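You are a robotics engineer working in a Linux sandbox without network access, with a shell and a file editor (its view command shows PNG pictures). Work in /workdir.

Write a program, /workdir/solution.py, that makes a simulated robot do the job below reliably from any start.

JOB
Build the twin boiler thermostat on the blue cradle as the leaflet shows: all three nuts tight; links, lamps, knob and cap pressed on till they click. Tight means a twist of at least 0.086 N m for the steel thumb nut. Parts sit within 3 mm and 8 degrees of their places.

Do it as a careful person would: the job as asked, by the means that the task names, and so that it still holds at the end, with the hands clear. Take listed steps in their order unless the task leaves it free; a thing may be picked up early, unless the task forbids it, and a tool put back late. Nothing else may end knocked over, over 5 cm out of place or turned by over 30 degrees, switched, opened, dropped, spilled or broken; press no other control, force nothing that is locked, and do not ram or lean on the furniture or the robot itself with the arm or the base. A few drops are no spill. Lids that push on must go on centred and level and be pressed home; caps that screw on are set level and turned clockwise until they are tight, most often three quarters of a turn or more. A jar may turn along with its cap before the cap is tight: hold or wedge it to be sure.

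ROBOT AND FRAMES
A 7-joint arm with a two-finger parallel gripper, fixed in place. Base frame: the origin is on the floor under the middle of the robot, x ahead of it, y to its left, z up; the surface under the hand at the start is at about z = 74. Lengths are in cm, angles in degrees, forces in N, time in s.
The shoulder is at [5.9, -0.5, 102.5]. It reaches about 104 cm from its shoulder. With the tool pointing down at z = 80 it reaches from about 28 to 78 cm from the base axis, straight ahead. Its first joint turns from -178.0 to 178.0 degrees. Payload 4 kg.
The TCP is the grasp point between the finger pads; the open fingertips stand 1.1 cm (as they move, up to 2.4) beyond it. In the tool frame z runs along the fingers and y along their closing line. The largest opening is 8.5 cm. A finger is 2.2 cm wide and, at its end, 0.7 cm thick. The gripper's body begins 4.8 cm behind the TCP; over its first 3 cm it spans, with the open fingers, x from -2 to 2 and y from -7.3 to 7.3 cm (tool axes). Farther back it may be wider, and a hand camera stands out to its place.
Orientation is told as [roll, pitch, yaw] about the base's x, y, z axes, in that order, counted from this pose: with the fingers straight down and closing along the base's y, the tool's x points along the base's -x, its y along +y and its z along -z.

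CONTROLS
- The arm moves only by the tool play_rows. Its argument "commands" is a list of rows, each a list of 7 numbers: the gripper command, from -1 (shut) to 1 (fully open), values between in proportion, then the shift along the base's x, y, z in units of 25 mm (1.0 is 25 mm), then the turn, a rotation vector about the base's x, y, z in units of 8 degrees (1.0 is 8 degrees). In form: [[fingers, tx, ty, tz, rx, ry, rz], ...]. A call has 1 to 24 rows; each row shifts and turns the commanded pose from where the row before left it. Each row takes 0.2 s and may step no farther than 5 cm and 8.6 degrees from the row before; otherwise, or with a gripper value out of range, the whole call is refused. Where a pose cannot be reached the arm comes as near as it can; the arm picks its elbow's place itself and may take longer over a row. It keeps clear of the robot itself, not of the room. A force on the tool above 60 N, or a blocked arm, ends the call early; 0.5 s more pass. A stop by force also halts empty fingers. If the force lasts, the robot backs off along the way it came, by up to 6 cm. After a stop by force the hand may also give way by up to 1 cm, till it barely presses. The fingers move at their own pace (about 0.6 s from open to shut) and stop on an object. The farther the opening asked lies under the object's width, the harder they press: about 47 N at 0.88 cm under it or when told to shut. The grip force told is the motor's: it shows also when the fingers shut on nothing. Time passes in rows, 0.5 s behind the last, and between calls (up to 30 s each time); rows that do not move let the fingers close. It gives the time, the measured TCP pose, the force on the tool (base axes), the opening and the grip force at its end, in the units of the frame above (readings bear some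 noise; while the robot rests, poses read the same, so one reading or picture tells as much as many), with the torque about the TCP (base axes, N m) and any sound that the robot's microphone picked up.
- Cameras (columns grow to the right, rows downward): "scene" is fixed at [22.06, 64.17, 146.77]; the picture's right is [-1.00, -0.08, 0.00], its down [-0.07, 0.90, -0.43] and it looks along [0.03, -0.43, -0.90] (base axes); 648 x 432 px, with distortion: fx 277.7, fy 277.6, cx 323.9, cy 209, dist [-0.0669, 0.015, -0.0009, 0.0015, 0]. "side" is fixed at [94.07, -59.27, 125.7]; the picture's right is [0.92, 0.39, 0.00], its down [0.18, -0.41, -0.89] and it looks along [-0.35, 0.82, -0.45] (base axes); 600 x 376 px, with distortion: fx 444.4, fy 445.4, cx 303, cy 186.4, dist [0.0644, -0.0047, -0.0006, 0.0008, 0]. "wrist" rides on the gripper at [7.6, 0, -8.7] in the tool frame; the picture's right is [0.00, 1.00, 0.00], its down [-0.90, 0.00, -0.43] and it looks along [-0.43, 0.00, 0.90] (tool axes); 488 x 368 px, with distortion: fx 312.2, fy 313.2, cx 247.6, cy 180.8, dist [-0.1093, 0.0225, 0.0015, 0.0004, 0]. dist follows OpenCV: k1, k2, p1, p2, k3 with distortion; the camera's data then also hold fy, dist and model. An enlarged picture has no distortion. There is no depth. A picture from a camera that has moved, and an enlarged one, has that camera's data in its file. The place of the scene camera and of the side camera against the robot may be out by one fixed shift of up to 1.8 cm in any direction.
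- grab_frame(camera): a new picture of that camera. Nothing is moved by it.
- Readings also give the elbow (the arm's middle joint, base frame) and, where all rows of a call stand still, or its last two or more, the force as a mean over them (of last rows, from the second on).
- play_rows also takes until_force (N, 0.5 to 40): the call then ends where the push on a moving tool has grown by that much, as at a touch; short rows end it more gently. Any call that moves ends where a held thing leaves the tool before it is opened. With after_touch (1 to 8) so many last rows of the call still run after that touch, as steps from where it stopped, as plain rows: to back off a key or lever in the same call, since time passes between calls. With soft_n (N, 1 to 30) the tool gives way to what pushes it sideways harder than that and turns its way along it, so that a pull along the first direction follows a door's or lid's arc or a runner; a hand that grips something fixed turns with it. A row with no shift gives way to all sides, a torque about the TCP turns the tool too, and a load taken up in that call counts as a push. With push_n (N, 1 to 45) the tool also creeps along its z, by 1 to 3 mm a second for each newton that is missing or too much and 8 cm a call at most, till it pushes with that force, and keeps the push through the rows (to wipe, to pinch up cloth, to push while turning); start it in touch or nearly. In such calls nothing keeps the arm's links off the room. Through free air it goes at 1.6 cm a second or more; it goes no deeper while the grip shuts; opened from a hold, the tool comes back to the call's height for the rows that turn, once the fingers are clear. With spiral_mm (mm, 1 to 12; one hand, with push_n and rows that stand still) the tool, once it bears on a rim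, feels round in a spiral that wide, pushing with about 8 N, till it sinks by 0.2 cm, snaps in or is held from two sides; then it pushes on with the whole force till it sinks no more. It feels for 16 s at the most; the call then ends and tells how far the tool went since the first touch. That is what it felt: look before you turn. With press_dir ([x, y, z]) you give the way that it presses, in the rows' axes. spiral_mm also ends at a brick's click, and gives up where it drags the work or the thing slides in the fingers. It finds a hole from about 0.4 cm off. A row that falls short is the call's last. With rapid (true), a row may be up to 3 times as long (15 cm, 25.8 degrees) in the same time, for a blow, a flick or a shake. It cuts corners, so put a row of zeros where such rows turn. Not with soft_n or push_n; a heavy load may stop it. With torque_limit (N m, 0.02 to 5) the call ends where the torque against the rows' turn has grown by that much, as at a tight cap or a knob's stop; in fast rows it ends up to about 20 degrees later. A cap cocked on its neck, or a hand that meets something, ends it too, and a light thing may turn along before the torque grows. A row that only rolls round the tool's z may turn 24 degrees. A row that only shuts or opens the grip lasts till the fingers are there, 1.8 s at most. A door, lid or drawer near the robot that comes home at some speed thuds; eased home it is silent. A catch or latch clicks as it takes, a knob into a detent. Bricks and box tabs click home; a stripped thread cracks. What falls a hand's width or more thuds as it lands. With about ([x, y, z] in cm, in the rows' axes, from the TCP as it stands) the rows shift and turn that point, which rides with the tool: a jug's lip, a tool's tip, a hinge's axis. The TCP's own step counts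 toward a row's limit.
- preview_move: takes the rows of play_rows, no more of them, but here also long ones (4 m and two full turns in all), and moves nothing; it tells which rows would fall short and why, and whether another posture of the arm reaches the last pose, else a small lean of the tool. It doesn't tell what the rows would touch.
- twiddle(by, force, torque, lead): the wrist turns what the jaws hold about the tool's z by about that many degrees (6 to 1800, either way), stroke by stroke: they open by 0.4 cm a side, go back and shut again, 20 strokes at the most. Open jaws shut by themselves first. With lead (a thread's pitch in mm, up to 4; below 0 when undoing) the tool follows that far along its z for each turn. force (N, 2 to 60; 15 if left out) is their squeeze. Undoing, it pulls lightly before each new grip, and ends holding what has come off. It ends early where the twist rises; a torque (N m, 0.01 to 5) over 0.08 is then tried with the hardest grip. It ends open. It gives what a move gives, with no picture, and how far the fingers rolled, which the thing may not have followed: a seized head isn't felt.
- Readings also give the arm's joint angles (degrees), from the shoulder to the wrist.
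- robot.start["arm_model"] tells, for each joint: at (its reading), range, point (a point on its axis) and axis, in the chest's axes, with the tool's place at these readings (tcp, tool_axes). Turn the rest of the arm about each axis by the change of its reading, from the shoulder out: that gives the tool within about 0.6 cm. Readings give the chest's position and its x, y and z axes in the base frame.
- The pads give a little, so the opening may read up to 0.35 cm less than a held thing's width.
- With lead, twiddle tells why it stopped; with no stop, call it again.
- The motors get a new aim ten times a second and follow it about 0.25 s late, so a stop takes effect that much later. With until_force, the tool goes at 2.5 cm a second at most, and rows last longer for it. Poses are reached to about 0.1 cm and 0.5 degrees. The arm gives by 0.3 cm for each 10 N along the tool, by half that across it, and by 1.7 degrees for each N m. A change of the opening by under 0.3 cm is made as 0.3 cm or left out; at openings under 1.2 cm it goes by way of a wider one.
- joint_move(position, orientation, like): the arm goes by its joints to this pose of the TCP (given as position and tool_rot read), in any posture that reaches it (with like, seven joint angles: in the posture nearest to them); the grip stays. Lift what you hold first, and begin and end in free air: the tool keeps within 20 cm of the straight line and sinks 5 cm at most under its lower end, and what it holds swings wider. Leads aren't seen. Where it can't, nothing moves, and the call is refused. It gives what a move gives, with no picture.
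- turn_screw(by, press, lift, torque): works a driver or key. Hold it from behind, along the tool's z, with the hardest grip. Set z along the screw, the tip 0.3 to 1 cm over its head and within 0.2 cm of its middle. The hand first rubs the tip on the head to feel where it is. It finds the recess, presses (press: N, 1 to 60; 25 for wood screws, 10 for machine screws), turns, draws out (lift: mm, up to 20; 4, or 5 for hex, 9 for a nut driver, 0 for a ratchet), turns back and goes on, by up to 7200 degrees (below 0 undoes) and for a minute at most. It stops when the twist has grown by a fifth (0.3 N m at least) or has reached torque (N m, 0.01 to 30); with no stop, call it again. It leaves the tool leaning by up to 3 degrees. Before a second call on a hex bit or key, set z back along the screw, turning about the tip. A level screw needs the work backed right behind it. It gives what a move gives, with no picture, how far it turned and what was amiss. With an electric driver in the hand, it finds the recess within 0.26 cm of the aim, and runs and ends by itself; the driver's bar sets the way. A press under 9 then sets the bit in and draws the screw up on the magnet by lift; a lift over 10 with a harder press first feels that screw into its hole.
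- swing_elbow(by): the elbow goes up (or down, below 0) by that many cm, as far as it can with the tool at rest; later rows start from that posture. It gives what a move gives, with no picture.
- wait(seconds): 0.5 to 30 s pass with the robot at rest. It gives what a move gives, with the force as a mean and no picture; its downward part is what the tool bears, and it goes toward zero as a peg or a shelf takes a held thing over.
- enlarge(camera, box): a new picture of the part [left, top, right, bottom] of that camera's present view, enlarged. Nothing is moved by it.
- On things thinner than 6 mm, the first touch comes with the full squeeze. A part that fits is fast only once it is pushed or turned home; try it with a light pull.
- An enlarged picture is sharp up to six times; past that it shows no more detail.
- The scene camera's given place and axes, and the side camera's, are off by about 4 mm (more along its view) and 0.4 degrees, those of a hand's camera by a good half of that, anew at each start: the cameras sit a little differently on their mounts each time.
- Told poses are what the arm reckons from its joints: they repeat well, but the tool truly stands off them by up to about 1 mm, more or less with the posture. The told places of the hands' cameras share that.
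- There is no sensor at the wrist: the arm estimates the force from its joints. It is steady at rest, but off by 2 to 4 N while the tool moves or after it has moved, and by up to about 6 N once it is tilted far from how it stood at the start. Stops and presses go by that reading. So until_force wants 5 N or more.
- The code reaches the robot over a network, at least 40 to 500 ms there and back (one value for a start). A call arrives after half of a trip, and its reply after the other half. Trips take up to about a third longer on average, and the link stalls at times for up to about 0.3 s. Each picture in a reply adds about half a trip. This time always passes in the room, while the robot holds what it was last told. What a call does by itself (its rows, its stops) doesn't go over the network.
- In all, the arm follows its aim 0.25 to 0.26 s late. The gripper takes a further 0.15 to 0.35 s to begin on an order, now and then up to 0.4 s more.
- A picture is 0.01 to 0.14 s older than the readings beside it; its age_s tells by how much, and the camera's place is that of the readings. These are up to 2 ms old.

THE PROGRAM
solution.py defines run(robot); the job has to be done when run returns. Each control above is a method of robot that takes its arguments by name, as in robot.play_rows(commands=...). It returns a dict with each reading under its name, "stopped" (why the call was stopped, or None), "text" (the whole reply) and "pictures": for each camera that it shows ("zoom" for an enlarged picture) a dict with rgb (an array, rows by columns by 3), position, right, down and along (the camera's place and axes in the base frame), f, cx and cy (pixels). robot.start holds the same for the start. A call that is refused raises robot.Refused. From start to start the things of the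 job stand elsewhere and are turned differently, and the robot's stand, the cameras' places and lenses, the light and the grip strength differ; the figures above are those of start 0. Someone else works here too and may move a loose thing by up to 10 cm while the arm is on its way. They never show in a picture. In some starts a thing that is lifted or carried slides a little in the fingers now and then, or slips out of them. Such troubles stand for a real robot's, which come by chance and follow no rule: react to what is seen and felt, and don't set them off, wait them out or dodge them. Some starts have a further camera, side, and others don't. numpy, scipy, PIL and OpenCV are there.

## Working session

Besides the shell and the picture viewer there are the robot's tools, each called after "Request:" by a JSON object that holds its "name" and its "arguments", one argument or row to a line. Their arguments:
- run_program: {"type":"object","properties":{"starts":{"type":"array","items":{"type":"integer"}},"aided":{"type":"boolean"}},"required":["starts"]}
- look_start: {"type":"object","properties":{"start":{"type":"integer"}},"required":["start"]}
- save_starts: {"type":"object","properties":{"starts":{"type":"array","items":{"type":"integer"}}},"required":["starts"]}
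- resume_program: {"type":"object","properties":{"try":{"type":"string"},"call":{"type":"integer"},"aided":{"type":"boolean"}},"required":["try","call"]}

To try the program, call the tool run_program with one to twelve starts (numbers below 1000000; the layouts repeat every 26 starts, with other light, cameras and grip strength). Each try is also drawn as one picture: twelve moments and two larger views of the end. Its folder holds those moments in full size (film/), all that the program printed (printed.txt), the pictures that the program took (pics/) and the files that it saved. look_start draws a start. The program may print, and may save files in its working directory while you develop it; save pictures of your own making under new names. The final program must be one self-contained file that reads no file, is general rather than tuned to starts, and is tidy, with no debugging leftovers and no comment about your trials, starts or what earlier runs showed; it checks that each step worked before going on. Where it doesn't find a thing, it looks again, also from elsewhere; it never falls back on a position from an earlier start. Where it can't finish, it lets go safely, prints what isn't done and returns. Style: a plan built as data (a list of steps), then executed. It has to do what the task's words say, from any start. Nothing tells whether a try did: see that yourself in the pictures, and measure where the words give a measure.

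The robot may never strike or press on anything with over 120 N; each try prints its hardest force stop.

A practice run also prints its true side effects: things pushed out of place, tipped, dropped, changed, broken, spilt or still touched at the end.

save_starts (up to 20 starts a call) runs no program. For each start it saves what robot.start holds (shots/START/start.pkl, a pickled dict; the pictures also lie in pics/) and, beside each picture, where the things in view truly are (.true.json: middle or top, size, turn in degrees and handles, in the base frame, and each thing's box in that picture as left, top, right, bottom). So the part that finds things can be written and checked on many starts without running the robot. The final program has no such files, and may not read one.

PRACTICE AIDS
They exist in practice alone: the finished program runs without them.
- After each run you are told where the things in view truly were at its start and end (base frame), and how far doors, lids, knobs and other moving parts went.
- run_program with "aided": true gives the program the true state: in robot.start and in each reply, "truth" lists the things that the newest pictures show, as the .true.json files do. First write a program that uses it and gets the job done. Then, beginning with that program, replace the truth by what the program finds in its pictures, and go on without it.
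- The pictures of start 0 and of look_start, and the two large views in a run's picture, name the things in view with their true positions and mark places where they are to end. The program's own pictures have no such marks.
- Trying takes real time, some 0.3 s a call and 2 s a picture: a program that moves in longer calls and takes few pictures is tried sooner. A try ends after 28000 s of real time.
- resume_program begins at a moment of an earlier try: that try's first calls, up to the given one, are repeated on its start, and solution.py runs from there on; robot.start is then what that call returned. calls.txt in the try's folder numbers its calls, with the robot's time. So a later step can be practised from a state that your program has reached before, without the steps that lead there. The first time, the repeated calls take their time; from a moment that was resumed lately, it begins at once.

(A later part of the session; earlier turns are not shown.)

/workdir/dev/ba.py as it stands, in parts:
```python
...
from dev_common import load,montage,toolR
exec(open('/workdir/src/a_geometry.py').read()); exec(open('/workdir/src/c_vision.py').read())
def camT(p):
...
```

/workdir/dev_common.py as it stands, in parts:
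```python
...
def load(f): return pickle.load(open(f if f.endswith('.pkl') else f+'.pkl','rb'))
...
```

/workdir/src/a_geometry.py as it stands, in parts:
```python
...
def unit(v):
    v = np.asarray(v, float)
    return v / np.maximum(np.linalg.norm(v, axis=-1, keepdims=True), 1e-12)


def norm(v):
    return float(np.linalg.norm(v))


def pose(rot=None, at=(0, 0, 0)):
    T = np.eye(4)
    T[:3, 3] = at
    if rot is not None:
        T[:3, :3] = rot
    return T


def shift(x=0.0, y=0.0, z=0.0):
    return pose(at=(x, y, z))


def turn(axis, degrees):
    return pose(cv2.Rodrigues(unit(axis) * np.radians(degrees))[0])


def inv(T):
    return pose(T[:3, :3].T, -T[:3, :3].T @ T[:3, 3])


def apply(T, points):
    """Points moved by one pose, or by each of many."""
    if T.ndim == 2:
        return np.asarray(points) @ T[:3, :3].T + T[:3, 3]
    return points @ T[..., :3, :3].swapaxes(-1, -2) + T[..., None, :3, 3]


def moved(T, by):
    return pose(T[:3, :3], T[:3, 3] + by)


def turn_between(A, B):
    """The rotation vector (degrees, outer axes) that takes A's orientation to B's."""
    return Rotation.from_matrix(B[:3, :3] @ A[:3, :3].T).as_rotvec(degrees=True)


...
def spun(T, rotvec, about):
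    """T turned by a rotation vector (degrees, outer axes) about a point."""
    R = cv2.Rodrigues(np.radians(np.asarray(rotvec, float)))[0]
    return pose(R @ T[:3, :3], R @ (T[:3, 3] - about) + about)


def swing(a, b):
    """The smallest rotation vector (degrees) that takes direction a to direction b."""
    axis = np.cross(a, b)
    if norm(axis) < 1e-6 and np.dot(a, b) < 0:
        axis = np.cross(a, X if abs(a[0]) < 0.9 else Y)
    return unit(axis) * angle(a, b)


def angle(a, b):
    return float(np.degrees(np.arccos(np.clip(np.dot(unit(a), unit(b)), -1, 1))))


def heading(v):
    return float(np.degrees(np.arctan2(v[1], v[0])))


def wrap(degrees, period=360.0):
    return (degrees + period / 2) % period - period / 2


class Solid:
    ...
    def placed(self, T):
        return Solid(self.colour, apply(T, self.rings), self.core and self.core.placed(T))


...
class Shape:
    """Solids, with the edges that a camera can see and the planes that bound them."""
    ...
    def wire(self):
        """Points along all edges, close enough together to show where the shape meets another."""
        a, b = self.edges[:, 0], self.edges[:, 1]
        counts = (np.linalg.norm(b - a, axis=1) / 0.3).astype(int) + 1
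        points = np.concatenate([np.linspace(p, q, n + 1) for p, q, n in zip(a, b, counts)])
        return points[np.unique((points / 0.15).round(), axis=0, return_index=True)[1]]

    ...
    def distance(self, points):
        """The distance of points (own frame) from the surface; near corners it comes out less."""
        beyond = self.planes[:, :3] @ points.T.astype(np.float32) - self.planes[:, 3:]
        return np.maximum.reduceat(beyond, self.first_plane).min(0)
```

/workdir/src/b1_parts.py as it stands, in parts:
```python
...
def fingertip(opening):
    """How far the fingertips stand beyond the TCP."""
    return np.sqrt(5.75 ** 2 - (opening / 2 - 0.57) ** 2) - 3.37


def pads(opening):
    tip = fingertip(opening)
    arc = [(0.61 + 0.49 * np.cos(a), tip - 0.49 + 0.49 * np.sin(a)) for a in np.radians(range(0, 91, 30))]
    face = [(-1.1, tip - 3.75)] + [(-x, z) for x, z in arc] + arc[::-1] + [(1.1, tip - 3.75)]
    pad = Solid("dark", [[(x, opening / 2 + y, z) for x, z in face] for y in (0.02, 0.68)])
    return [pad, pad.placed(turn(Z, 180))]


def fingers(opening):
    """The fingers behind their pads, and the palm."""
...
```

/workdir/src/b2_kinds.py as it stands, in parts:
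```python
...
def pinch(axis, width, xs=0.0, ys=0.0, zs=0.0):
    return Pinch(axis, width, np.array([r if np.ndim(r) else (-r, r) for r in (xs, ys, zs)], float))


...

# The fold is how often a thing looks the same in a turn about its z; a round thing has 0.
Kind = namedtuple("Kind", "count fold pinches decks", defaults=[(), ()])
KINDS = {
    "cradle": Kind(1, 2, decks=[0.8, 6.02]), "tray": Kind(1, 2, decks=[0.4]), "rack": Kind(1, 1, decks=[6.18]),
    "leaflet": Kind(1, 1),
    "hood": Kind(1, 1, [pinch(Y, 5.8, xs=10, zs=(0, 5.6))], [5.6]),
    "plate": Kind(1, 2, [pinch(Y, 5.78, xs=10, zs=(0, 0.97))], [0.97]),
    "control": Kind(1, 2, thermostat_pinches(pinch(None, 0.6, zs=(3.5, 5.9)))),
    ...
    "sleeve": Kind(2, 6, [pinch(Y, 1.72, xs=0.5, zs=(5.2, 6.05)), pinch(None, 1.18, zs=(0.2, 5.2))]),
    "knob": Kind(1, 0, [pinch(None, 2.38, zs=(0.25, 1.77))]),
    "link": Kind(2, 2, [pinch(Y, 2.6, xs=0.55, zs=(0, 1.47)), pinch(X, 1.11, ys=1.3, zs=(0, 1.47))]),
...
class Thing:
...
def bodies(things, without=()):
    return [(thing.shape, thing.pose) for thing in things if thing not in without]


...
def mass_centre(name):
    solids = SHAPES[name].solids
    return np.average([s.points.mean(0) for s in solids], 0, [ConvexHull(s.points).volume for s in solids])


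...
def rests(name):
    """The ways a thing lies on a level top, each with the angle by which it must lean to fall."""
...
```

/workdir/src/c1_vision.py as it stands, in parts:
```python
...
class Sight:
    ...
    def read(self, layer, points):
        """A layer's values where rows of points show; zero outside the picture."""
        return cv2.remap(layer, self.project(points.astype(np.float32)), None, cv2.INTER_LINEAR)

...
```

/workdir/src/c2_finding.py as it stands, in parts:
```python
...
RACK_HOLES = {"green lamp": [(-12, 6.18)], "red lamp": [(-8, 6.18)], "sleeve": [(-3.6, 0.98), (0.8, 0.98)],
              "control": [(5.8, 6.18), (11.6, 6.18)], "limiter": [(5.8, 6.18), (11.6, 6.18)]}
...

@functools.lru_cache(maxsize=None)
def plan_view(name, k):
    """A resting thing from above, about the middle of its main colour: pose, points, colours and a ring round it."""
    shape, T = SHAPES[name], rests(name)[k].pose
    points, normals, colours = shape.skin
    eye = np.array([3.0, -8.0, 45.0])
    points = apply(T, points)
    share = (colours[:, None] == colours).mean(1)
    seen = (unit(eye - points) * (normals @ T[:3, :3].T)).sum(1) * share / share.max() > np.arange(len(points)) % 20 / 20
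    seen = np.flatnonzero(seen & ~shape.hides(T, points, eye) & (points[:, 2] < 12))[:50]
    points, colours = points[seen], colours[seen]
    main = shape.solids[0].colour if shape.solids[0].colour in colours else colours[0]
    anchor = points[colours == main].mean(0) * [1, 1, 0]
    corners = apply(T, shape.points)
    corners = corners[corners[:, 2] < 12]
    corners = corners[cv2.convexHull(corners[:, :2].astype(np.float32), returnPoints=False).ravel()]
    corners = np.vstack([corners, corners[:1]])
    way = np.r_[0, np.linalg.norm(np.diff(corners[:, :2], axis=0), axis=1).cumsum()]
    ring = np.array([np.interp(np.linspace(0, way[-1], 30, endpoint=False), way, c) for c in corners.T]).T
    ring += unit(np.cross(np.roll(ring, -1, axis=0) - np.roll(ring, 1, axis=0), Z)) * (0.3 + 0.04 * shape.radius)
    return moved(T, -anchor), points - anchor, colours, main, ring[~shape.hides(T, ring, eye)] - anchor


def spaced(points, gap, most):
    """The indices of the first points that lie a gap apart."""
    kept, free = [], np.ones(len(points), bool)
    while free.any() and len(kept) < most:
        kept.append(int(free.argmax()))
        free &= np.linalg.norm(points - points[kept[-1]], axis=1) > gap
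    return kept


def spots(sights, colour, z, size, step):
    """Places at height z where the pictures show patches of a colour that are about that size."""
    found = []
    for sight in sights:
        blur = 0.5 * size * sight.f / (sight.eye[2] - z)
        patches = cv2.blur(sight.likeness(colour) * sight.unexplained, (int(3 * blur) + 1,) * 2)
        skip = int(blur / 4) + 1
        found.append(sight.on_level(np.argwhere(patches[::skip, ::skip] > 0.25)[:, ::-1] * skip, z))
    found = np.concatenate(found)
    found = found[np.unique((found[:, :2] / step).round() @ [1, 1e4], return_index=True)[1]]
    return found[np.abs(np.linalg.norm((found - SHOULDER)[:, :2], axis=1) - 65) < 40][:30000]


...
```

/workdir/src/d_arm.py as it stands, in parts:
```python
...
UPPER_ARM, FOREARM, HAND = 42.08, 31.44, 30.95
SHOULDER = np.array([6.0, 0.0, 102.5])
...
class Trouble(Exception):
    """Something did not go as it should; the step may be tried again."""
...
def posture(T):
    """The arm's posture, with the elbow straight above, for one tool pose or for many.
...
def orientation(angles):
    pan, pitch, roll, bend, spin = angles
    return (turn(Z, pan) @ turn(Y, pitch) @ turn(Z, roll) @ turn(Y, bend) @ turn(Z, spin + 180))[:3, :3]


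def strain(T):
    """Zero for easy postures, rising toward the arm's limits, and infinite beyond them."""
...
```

```bash
cd /workdir; python3 - <<'E'
p='/workdir/src/b2_kinds.py'; s=open(p).read()
s=s.replace('''# The fold is how often a thing looks the same in a turn about its z; a round thing has 0.
Kind = namedtuple("Kind", "count fold pinches decks", defaults=[(), ()])''','''# The fold is how often a thing looks the same in a turn about its z; a round thing has 0.
# Decks are the heights on it at which other things may lie. A dial is round, but keeps its turn.
Kind = namedtuple("Kind", "count fold pinches decks dial", defaults=[(), (), False])''')
s=s.replace('"knob": Kind(1, 0, [pinch(None, 2.38, zs=(0.25, 1.77))]),','"knob": Kind(1, 0, [pinch(None, 2.38, zs=(0.25, 1.77))], dial=True),')
s+='''

@functools.lru_cache(maxsize=None)
def twins(name):
    """The turns about its z that make no difference to a thing."""
    count = 1 if KINDS[name].dial else KINDS[name].fold or 24
    return np.array([turn(Z, 360 * k / count) for k in range(count)])


def like(name, T, model):
    """Of the poses that look like T, the one that is turned most like the model."""
    fold, x = KINDS[name].fold, T[:3, :3].T @ model[:3, :2]
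    spin = heading([x[0, 0] + x[1, 1], x[1, 0] - x[0, 1]])
    return T @ turn(Z, spin - wrap(spin, 360 / fold) if fold else spin)


def lowest(shape, T):
    return apply(T, shape.points)[:, 2].min()


def levelled(name, T, things):
    """T laid exactly as the thing rests, if it nearly lies so on the bench or on another thing."""
    shape = SHAPES[name]
    middle = apply(T, shape.middle)
    ups = [apply(turn(Z, a), up) for up in [Z] + [rest.pose[2, :3] for rest in rests(name)]
           for a in np.arange(0, 360, 360 / (KINDS[name].fold or 360))]
    up = T[:3, :3] @ max(ups, key=lambda up: up @ T[2, :3])
    flat = spun(T, swing(up, Z), middle)
    levels = [TABLE] + [t.pose[2, 3] + z for t in things for z in t.kind.decks
                        if (np.abs(apply(inv(t.pose), middle)) < t.shape.high)[:2].all()]
    drops = [z - level for level in levels for z in (lowest(shape, flat), flat[2, 3])[:1 + (flat[2, 2] > 0.999)]]
    drop = min(drops, key=abs)
    return moved(flat, -drop * Z) if abs(drop) < 0.3 and angle(up, Z) < 2 + 3 / shape.radius else None
'''
open(p,'w').write(s)
p='/workdir/src/a_geometry.py'; s=open(p).read()
s+='''

def gap(one, other, far=1.0):
    """The room between two (shape, pose) pairs, up to far."""
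    if norm(apply(one[1], one[0].middle) - apply(other[1], other[0].middle)) < one[0].radius + other[0].radius + far:
        for (a, A), (b, B) in ((one, other), (other, one)):
            T = inv(B) @ A
            corners = apply(T, a.points)
            if (corners.min(0) > b.high + far).any() or (corners.max(0) < b.low - far).any():
                break
            points = apply(T, a.wire)
            points = points[((points > b.low - far) & (points < b.high + far)).all(1)]
            far = min(far, b.distance(points).min()) if len(points) else far
    return float(far)


def spaced(points, apart, most):
    """The indices of the first points that lie that far apart."""
    kept, free = [], np.ones(len(points), bool)
    while free.any() and len(kept) < most:
        kept.append(int(free.argmax()))
        free &= np.linalg.norm(points - points[kept[-1]], axis=1) > apart
    return kept
'''
open(p,'w').write(s)
p='/workdir/src/c2_finding.py'; s=open(p).read()
a=s.index('def spaced'); b=s.index('def spots')
s=s[:a]+s[b:]
open(p,'w').write(s)
E
cat > src/e_planning.py <<'E'


# ---------------------------------------------------------------------------------------------
# Choosing grips, places to regrip, and routes
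# ---------------------------------------------------------------------------------------------
SPARE = 1.0          # how much wider than a thing the fingers open round it
REGRIP = 6.0         # the cost of putting a thing down to take it anew
Grips = namedtuple("Grips", "poses widths costs")


@functools.lru_cache(maxsize=None)
def swept_hand(width, spare=SPARE):
    """The hand opened round that width, with its tips as far out as they come when it shuts."""
    reach = shift(z=fingertip(width) - fingertip(width + spare))
    return Shape([s.placed(reach) for s in fingers(width + spare) + pads(width + spare)] + WRIST)


@functools.lru_cache(maxsize=None)
def feelers(shape):
    """A few points of the hand that stand for all of it in a quick test, the foremost first."""
    points = np.vstack([shape.points, shape.wire[shape.wire[:, 2] > -2]])
    points = points[np.argsort(-points[:, 2] - 0.7 * np.abs(points[:, 0]), kind="stable")]
    return points[spaced(points * np.where(points[:, 2:] > -2, 1, 0.4), 0.6, 110)].astype(np.float32)


def blocked(hand, poses, obstacles, room):
    """For many tool poses, a quick test of whether the hand runs into something."""
    hit = np.zeros(len(poses), bool)
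    for shape, T in obstacles:
        near = ~hit & (np.linalg.norm(poses[:, :3, 3] - apply(T, shape.middle), axis=1) < shape.radius + 12)
        points = apply((inv(T) @ poses[near]).astype(np.float32), feelers(hand))
        close = ((points > shape.low - room) & (points < shape.high + room)).all(-1)
        if close.any():
            close[close] = shape.distance(points[close]) < room
            hit[near] = close.any(1)
    return hit


def bites(face, tool, centre):
    """Places of the pad's tip (across, along) on a face, each with the cost of its hold."""
    axes = [np.linspace(a, b, int((b - a) / 0.12) + 1) for a, b in face]
    x, _, z = ((np.array(list(itertools.product(*axes))) - face.mean(1)) @ tool).T
    weight = ((centre - face.mean(1)) @ tool)[[0, 2]]
    for across in (0, -0.6, 0.6, -2, 2, -4, 4, -8, 8):
        band = np.abs(x - across) < 1.1
        for along in z[band].min() + np.array([0.4, 0.6, 0.8, 1.0, 1.3, 1.7, 2.2, 2.8, 3.4]) if band.any() else ():
            out_x, out_z = np.abs(x - across) - 0.61, z - along + 0.49
            depth = 0.49 - np.hypot(out_x.clip(0), out_z.clip(0)) - np.maximum(out_x, out_z).clip(None, 0)
            if depth.max() > 0.3 and along < z[band].max() + 0.9:
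                touch = np.c_[x, z][depth > 0]
                spread = 0.15 + norm(touch.std(0))
                yield across, along, (0.4 / depth.max() + 0.3 / spread + 0.25 * norm(touch.mean(0) - weight) / spread
                                      + abs(touch[:, 0].mean() - across))


@functools.lru_cache(maxsize=None)
def grips(name):
    """All ways to hold a thing, as tool poses in its frame; its twins give the rest."""
    found = []
    for axis, width, face in KINDS[name].pinches:
        closing, poses, costs = Y if axis is None else axis, [], []
        for tilt in range(-180, 180, 15):
            along = apply(turn(closing, tilt), -Z)
            tool = np.c_[np.cross(closing, along), closing, along]
            for across, depth, cost in bites(face, tool, mass_centre(name)):
                poses.append(pose(tool, face.mean(1) + tool @ [across, 0, depth - fingertip(width)]))
                costs.append(cost)
        for spin in range(0, 360 // len(twins(name)), 15 if axis is None else 180):
            middle = shift(*face.mean(1))
            turned = middle @ turn(Z, spin) @ inv(middle) @ np.array(poses)
            free = ~blocked(swept_hand(width, 0.3), turned, [(SHAPES[name], np.eye(4))], 0.03)
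            found.append((turned[free], np.full(free.sum(), width), np.array(costs)[free]))
    return Grips(*map(np.concatenate, zip(*found)))


def efforts(name, held, at, obstacles, lean=None):
    """The cost, by twin and grip, of holding a thing at a pose; a seat allows the tool a given lean."""
    tools = (at @ twins(name))[:, None] @ held.poses
    tilt = np.degrees(np.arccos(np.clip(-tools[..., 2, 2], -1, 1)))
    cost = np.where(tilt < (lean or 76), (tilt / (lean / 2 if lean else 50)) ** 2, np.inf)
    for width in set(held.widths):
        hand, live = swept_hand(width), np.isfinite(cost) & (held.widths == width)
        poses = tools[live]
        extra = 2 * strain(poses)
        extra[(poses[:, 2, :3] @ hand.points.T).min(1, initial=9) + poses[:, 2, 3] < TABLE + 0.1] = np.inf
        free = np.isfinite(extra)
        extra[free] += np.where(blocked(hand, poses[free], obstacles, 0.08), np.inf, 0)
        cost[live] += extra
    return cost


def room(shape, T, obstacles, far=1.0):
    """The least room round a shape at a pose."""
    far = min(far, lowest(shape, T) - TABLE)
    for obstacle in obstacles:
        far = gap((shape, T), obstacle, far) if far > 0 else far
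    return far


def crowding(tool, width, obstacles, stroke):
    """The exact cost of what stands near the hand, as it comes along its axis and leaves upward."""
    least = 0.4
    for T in (tool, tool @ shift(z=-1.5), tool @ shift(z=-4), moved(tool, 1.5 * Z), moved(tool, stroke * Z)):
        least = room(swept_hand(width), T, obstacles, least)
        if least < 0.08 or not np.isfinite(strain(T)):
            return np.inf
    return 3 * (0.4 - least)


# A place to put a thing: its pose, how far above it the thing starts to meet what is there,
# how far the tool may lean, and the cost of what is still to do from there.
Place = namedtuple("Place", "pose stroke lean onward holder", defaults=[None, 0.0, None])


def stations(thing, things, bench):
    """Free places on the bench and in the rack where a thing can be let go."""
    name, shape, others = thing.name, thing.shape, bodies(things, [thing])
    grid = np.array([(x, y, TABLE + 0.15) for x in range(-20, 90, 2) for y in range(-30, 90, 2)], float)
    inside = np.array([cv2.pointPolygonTest(bench, (x, y), True) for x, y, _ in grid])
    grid, inside = grid[inside > 0], inside[inside > 0]
    free = np.min([s.distance(apply(inv(T), grid)) for s, T in others] + [inside + 2], axis=0)
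    worth = np.minimum(free, shape.radius + 6) - 0.12 * np.abs(np.linalg.norm((grid - SHOULDER)[:, :2], axis=1) - 56)
    grid = grid[np.argsort(-worth)]
    places = []
    for x, y, _ in grid[spaced(grid, 5, 6 if shape.radius > 8 else 2)]:
        for rest in (rest.pose for rest in rests(name) if rest.steadiness > 14):
            for yaw in range(0, 360 // len(twins(name)) if abs(rest[2, 2]) > 0.99 else 360, 15 if shape.radius > 8 else 30):
                T = turn(Z, yaw) @ rest
                T = moved(T, [x, y, TABLE] - apply(T, shape.middle) * [1, 1, 0])
                corners = apply(T, shape.points[::4])
                if (min(gap((shape, T), other, 1.5) for other in others) > 1.2
                        and all(cv2.pointPolygonTest(bench, (a, b), True) > -2 for a, b, _ in corners)):
                    places.append(Place(T, 0.0))
    for rack in (t for t in things if t.name == "rack"):
        for x, z in RACK_HOLES.get(name, ()):
            for yaw in range(0, 360 // len(twins(name)), 90):
                T = rack.pose @ shift(x, 0, z) @ turn(Z, yaw)
                if room(shape, moved(T, 0.5 * Z), bodies(things, [thing, rack])) > 0.3:
                    places.append(Place(T, rack.pose[2, 3] + 6.18 - lowest(shape, T), holder=rack))
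    return places


class Prospects:
    """Where a thing can go next on its way to a seat, and what each grip is worth for that."""

    def __init__(self, thing, things, seat, detours):
        self.thing, self.obstacles, self.grips = thing, bodies(things, [thing]), grips(thing.name)
        self.places = [seat] * bool(seat) + detours
        self.costs = np.array([
            efforts(thing.name, self.grips, p.pose, self.obstacles if p is seat else bodies([p.holder] * bool(p.holder)), p.lean).min(0)
            for p in self.places]).reshape(-1, len(self.grips.costs))
        detour = np.arange(len(self.places)) >= bool(seat)
        self.onward = np.array([0.0 if p is seat else np.inf if seat else 0.0 if p.holder else 1.5 for p in self.places])
        for _ in range(4 * bool(seat)):
            self.onward[detour] = REGRIP + (self.costs[detour] + self.grips.costs + self.worth()).min(1)

    def worth(self):
        return (self.costs + self.onward[:, None]).min(0, initial=np.inf)

    def best_place(self, grip, width, hints=None):
        """The cheapest place for the thing held like this, as (cost, place, the thing's pose there)."""
        name, held = self.thing.name, Grips(grip[None], np.array([width]), None)
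        hints = self.onward if hints is None else hints + self.onward
        best, tries = (np.inf, None, None), 0
        for k in np.argsort(hints):
            place = self.places[k]
            if hints[k] >= best[0] or tries > 12:
                break
            costs = efforts(name, held, place.pose, [], place.lean and place.lean + 10)[:, 0] + self.onward[k]
            for twin in np.argsort(costs):
                if costs[twin] < best[0]:
                    T, tries = place.pose @ twins(name)[twin], tries + 0.25
                    cost = costs[twin] + crowding(T @ grip, width, self.obstacles, place.stroke + 1.5)
                    best = min(best, (cost, place, T), key=lambda option: option[0])
        return best

    def best_grip(self, stroke, shunned=()):
        """The cheapest way to take the thing, as (cost, grip, width)."""
        thing, held = self.thing, self.grips
        now = efforts(thing.name, held, thing.pose, self.obstacles) + held.costs
        hopes = now + self.worth()
        best, verdicts, checks = (np.inf, None, None), {}, 0
        for twin, g in zip(*np.unravel_index(np.argsort(hopes, axis=None)[:6000], hopes.shape)):
            if hopes[twin, g] >= best[0] - 0.2 or checks > (150 if np.isfinite(best[0]) else 1500):
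                break
            grip, width = twins(thing.name)[twin] @ held.poses[g], held.widths[g]
            if verdicts.get(g) == np.inf or any(norm(turn_between(thing.pose @ grip, T)) < 12 for T in shunned):
                continue
            cost, checks = now[twin, g] + crowding(thing.pose @ grip, width, self.obstacles, stroke), checks + 1
            if cost < best[0] and g not in verdicts:
                fits = gap((swept_hand(width, 0.3), grip), (thing.shape, np.eye(4))) > 0.03
                verdicts[g] = self.best_place(grip, width, self.costs[:, g])[0] if fits else np.inf
            if cost < best[0]:
                best = min(best, (cost + verdicts[g], grip, width), key=lambda option: option[0])
        return best


def wrist_path(poses):
    """Tool poses, a row apart, that take the wrist and its joints evenly through the given poses."""
    def coordinates(T):
        x, y, z = T[:3, 3] - HAND * T[:3, 2] - SHOULDER
        return np.r_[np.hypot(x, y), z, posture(T)[1]]

    path = []
    for A, B in zip(poses, poses[1:]):
        a, b = coordinates(A), coordinates(B)
        count = int(max(norm(A[:3, 3] - B[:3, 3]) / 3, np.abs(a - b).max() / 7)) + 1
        for radius, z, *angles in np.linspace(a, b, count + 1)[1:-1]:
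            R = orientation(angles)
            path.append(pose(R, SHOULDER + apply(turn(Z, angles[0]), [radius, 0, z]) + HAND * R[:, 2]))
        path.append(B)
    return path


def raised(T, height):
    """The tool pose with its TCP at least that high, drawn in as far as the arm's reach asks."""
    T = moved(T, max(height - T[2, 3], 0) * Z)
    wrist = T[:3, 3] - HAND * T[:3, 2] - SHOULDER
    beyond = norm(wrist[:2]) - np.sqrt(max(72 ** 2 - wrist[2] ** 2, 30 ** 2))
    return moved(T, -max(beyond, 0) * unit(wrist * [1, 1, 0]))


def route(start, goal, movers, obstacles):
    """A clear way for the tool, as low as may be. Movers are (shape, pose on the tool) pairs."""
    def margin(T, far):
        return min(room(shape, T @ on_tool, obstacles, far) for shape, on_tool in movers)

    def drawn_in(T, by):
        return moved(T, -by * unit((T[:3, 3] - SHOULDER) * [1, 1, 0]))

    ends = [(T, margin(T, 2.0)) for T in (start, goal)]
    for height, inward in itertools.product(TABLE + np.array([0, 12, 15, 18, 21, 24, 28, 33]), (0, 6, 14)):
        high = [raised(T, height) for T in (start, goal)]
        path = wrist_path([start, high[0], *(drawn_in(T, inward) for T in high if inward), high[1], goal])
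        needs = [min([2.0] + [m - 0.1 + 0.15 * norm(T[:2, 3] - end[:2, 3]) for end, m in ends]) for T in path]
        if all(margin(T, 2.0) >= need for T, need in zip(path, needs)):
            return path
    raise Trouble("there is no clear way for the hand")
E
cat > src/f_plan.py <<'E'


# ---------------------------------------------------------------------------------------------
# The leaflet's steps. A seat is a part's pose on its holder; the stroke is how far above the
# seat the two begin to meet.
# ---------------------------------------------------------------------------------------------
Step = namedtuple("Step", "label part holder seat stroke finish")
PLAN = [
    Step("back plate", "plate", "cradle", shift(0, 0, 6.02), 0.7, "set"),
    Step("left sleeve", "sleeve", "back plate", shift(-2.9, 0, -4.228), 5.2, "set"),
    Step("right sleeve", "sleeve", "back plate", shift(2.9, 0, -4.228), 5.2, "set"),
    Step("left gland", "gland", "back plate", shift(-9.235, 0, 0.972) @ turn(Z, 180), 1.45, "set"),
    Step("right gland", "gland", "back plate", shift(9.235, 0, 0.972), 1.45, "set"),
    Step("left terminal block", "terminal", "back plate", shift(-7.54, 0, 0.972), 0.55, "set"),
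    Step("right terminal block", "terminal", "back plate", shift(7.54, 0, 0.972), 0.55, "set"),
    Step("left link", "link", "left terminal block", shift(0, 0, 1.8), 0.8, "press"),
    Step("right link", "link", "right terminal block", shift(0, 0, 1.8), 0.8, "press"),
    Step("control thermostat", "control", "back plate", shift(-2.9, 0, 1.852), 4.95, "set"),
    Step("safety limiter", "limiter", "back plate", shift(2.9, 0, 1.852), 4.95, "set"),
    Step("clamp bar", "bar", "back plate", shift(0, 0, 4.452), 3.45, "set"),
    Step("middle nut", "nut", "back plate", shift(0, 0, 5.242), 0.87, "screw"),
    Step("hood", "hood", "back plate", shift(0, 0, 0.972), 6.95, "set"),
    Step("left nut", "nut", "hood", shift(-5.71, 0, 5.6), 0.83, "screw"),
    Step("right nut", "nut", "hood", shift(5.71, 0, 5.6), 0.83, "screw"),
    Step("green lamp", "green lamp", "hood", shift(-8.2, 0, 5.6), 1.0, "press"),
    Step("red lamp", "red lamp", "hood", shift(8.2, 0, 5.6), 1.0, "press"),
    Step("knob", "knob", "hood", shift(-2.9, 0, 5.7), 1.25, "press"),
    Step("reset cap", "cap", "hood", shift(2.9, 0, 5.7), 1.15, "press"),
]
LEAN = {"set": 50, "press": 20, "screw": 5}
E
cat > plan_t.py <<'E'
from dev.lib import *
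def world(n):
    th=[Thing(*a) for a in pickle.load(open(f'/tmp/things{n}.pkl','rb'))]
    for i,t in enumerate(th):
        if t.name=='knob': t.pose=like('knob',t.pose,th[1].pose)
        T=levelled(t.name,t.pose,th[:i])
        if T is None: print('   off-rest',t.name,round(lowest(t.shape,t.pose),2),t.pose[2,:3])
        else: t.pose=T
    return th
def desc(T): return 'tilt%d'%angle(T[:3,2],-Z)
for n in map(int,sys.argv[1:]):
    th=world(n); built={'cradle':th[0]}
    bench=cv2.convexHull(np.vstack([apply(t.pose,t.shape.points)[:,:2] for t in th]).astype(np.float32))
    for st in PLAN:
        t=[t for t in th if t.name==st.part and not t.built_in][0]; t0=time.time(); log=[]
        seat=Place(built[st.holder].pose@st.seat,st.stroke,LEAN[st.finish],holder=built[st.holder])
        for hop in range(4):
            P=Prospects(t,th,seat,[]); c,G,w=P.best_grip(3)
            if c>REGRIP+4:
                P=Prospects(t,th,seat,stations(t,th,bench)); c,G,w=P.best_grip(3)
            if G is None: log.append('STUCK'); break
            c2,pl,T=P.best_place(G,w)
            log.append('%.1f w%.1f %s>%s %s tip%.2f'%(c,w,desc(t.pose@G),desc(T@G),'seat' if pl is seat else 'rack' if pl.holder else 'table',apply(G,[0,0,fingertip(w)])[2])); t.pose=T
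            if pl is seat: break
        t.pose=seat.pose; t.built_in=True; built[st.label]=t
        print(n,st.label,'%.1fs'%(time.time()-t0),' ; '.join(log),flush=True)
E
python3 plan_t.py 17
```

```text
   off-rest leaflet 74.32 [-0.   -0.01  1.  ]
17 back plate 0.2s 2.6 w5.8 tilt0>tilt0 seat tip0.37
17 left sleeve 0.4s 3.1 w1.7 tilt0>tilt0 seat tip5.45
17 right sleeve 0.3s 3.1 w1.7 tilt0>tilt0 seat tip5.45
17 left gland 0.2s 2.0 w3.0 tilt0>tilt0 seat tip0.70
17 right gland 0.1s 2.0 w3.0 tilt0>tilt0 seat tip0.70
17 left terminal block 0.2s 1.2 w3.6 tilt0>tilt0 seat tip0.90
17 right terminal block 0.1s 1.2 w3.6 tilt0>tilt0 seat tip0.90
17 left link 0.2s 1.0 w2.6 tilt0>tilt0 seat tip0.47
17 right link 0.0s 1.0 w2.6 tilt0>tilt0 seat tip0.47
17 control thermostat 0.5s 5.5 w0.6 tilt68>tilt30 seat tip4.13
17 safety limiter 1.3s 11.5 w1.0 tilt15>tilt14 table tip4.00 ; 3.3 w4.2 tilt59>tilt29 seat tip0.52
17 clamp bar 0.2s STUCK
17 middle nut 0.4s 2.1 w1.6 tilt0>tilt0 seat tip0.34
17 hood 1.1s STUCK
17 left nut 0.2s 2.1 w1.6 tilt0>tilt0 seat tip0.34
17 right nut 0.2s 2.1 w1.6 tilt0>tilt0 seat tip0.34
17 green lamp 0.2s 4.1 w1.5 tilt15>tilt14 seat tip0.30
17 red lamp 0.2s 4.1 w1.5 tilt14>tilt14 seat tip0.30
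17 knob 0.2s 1.0 w2.4 tilt0>tilt0 seat tip0.47
17 reset cap 0.1s 1.1 w1.8 tilt0>tilt0 seat tip0.36
```

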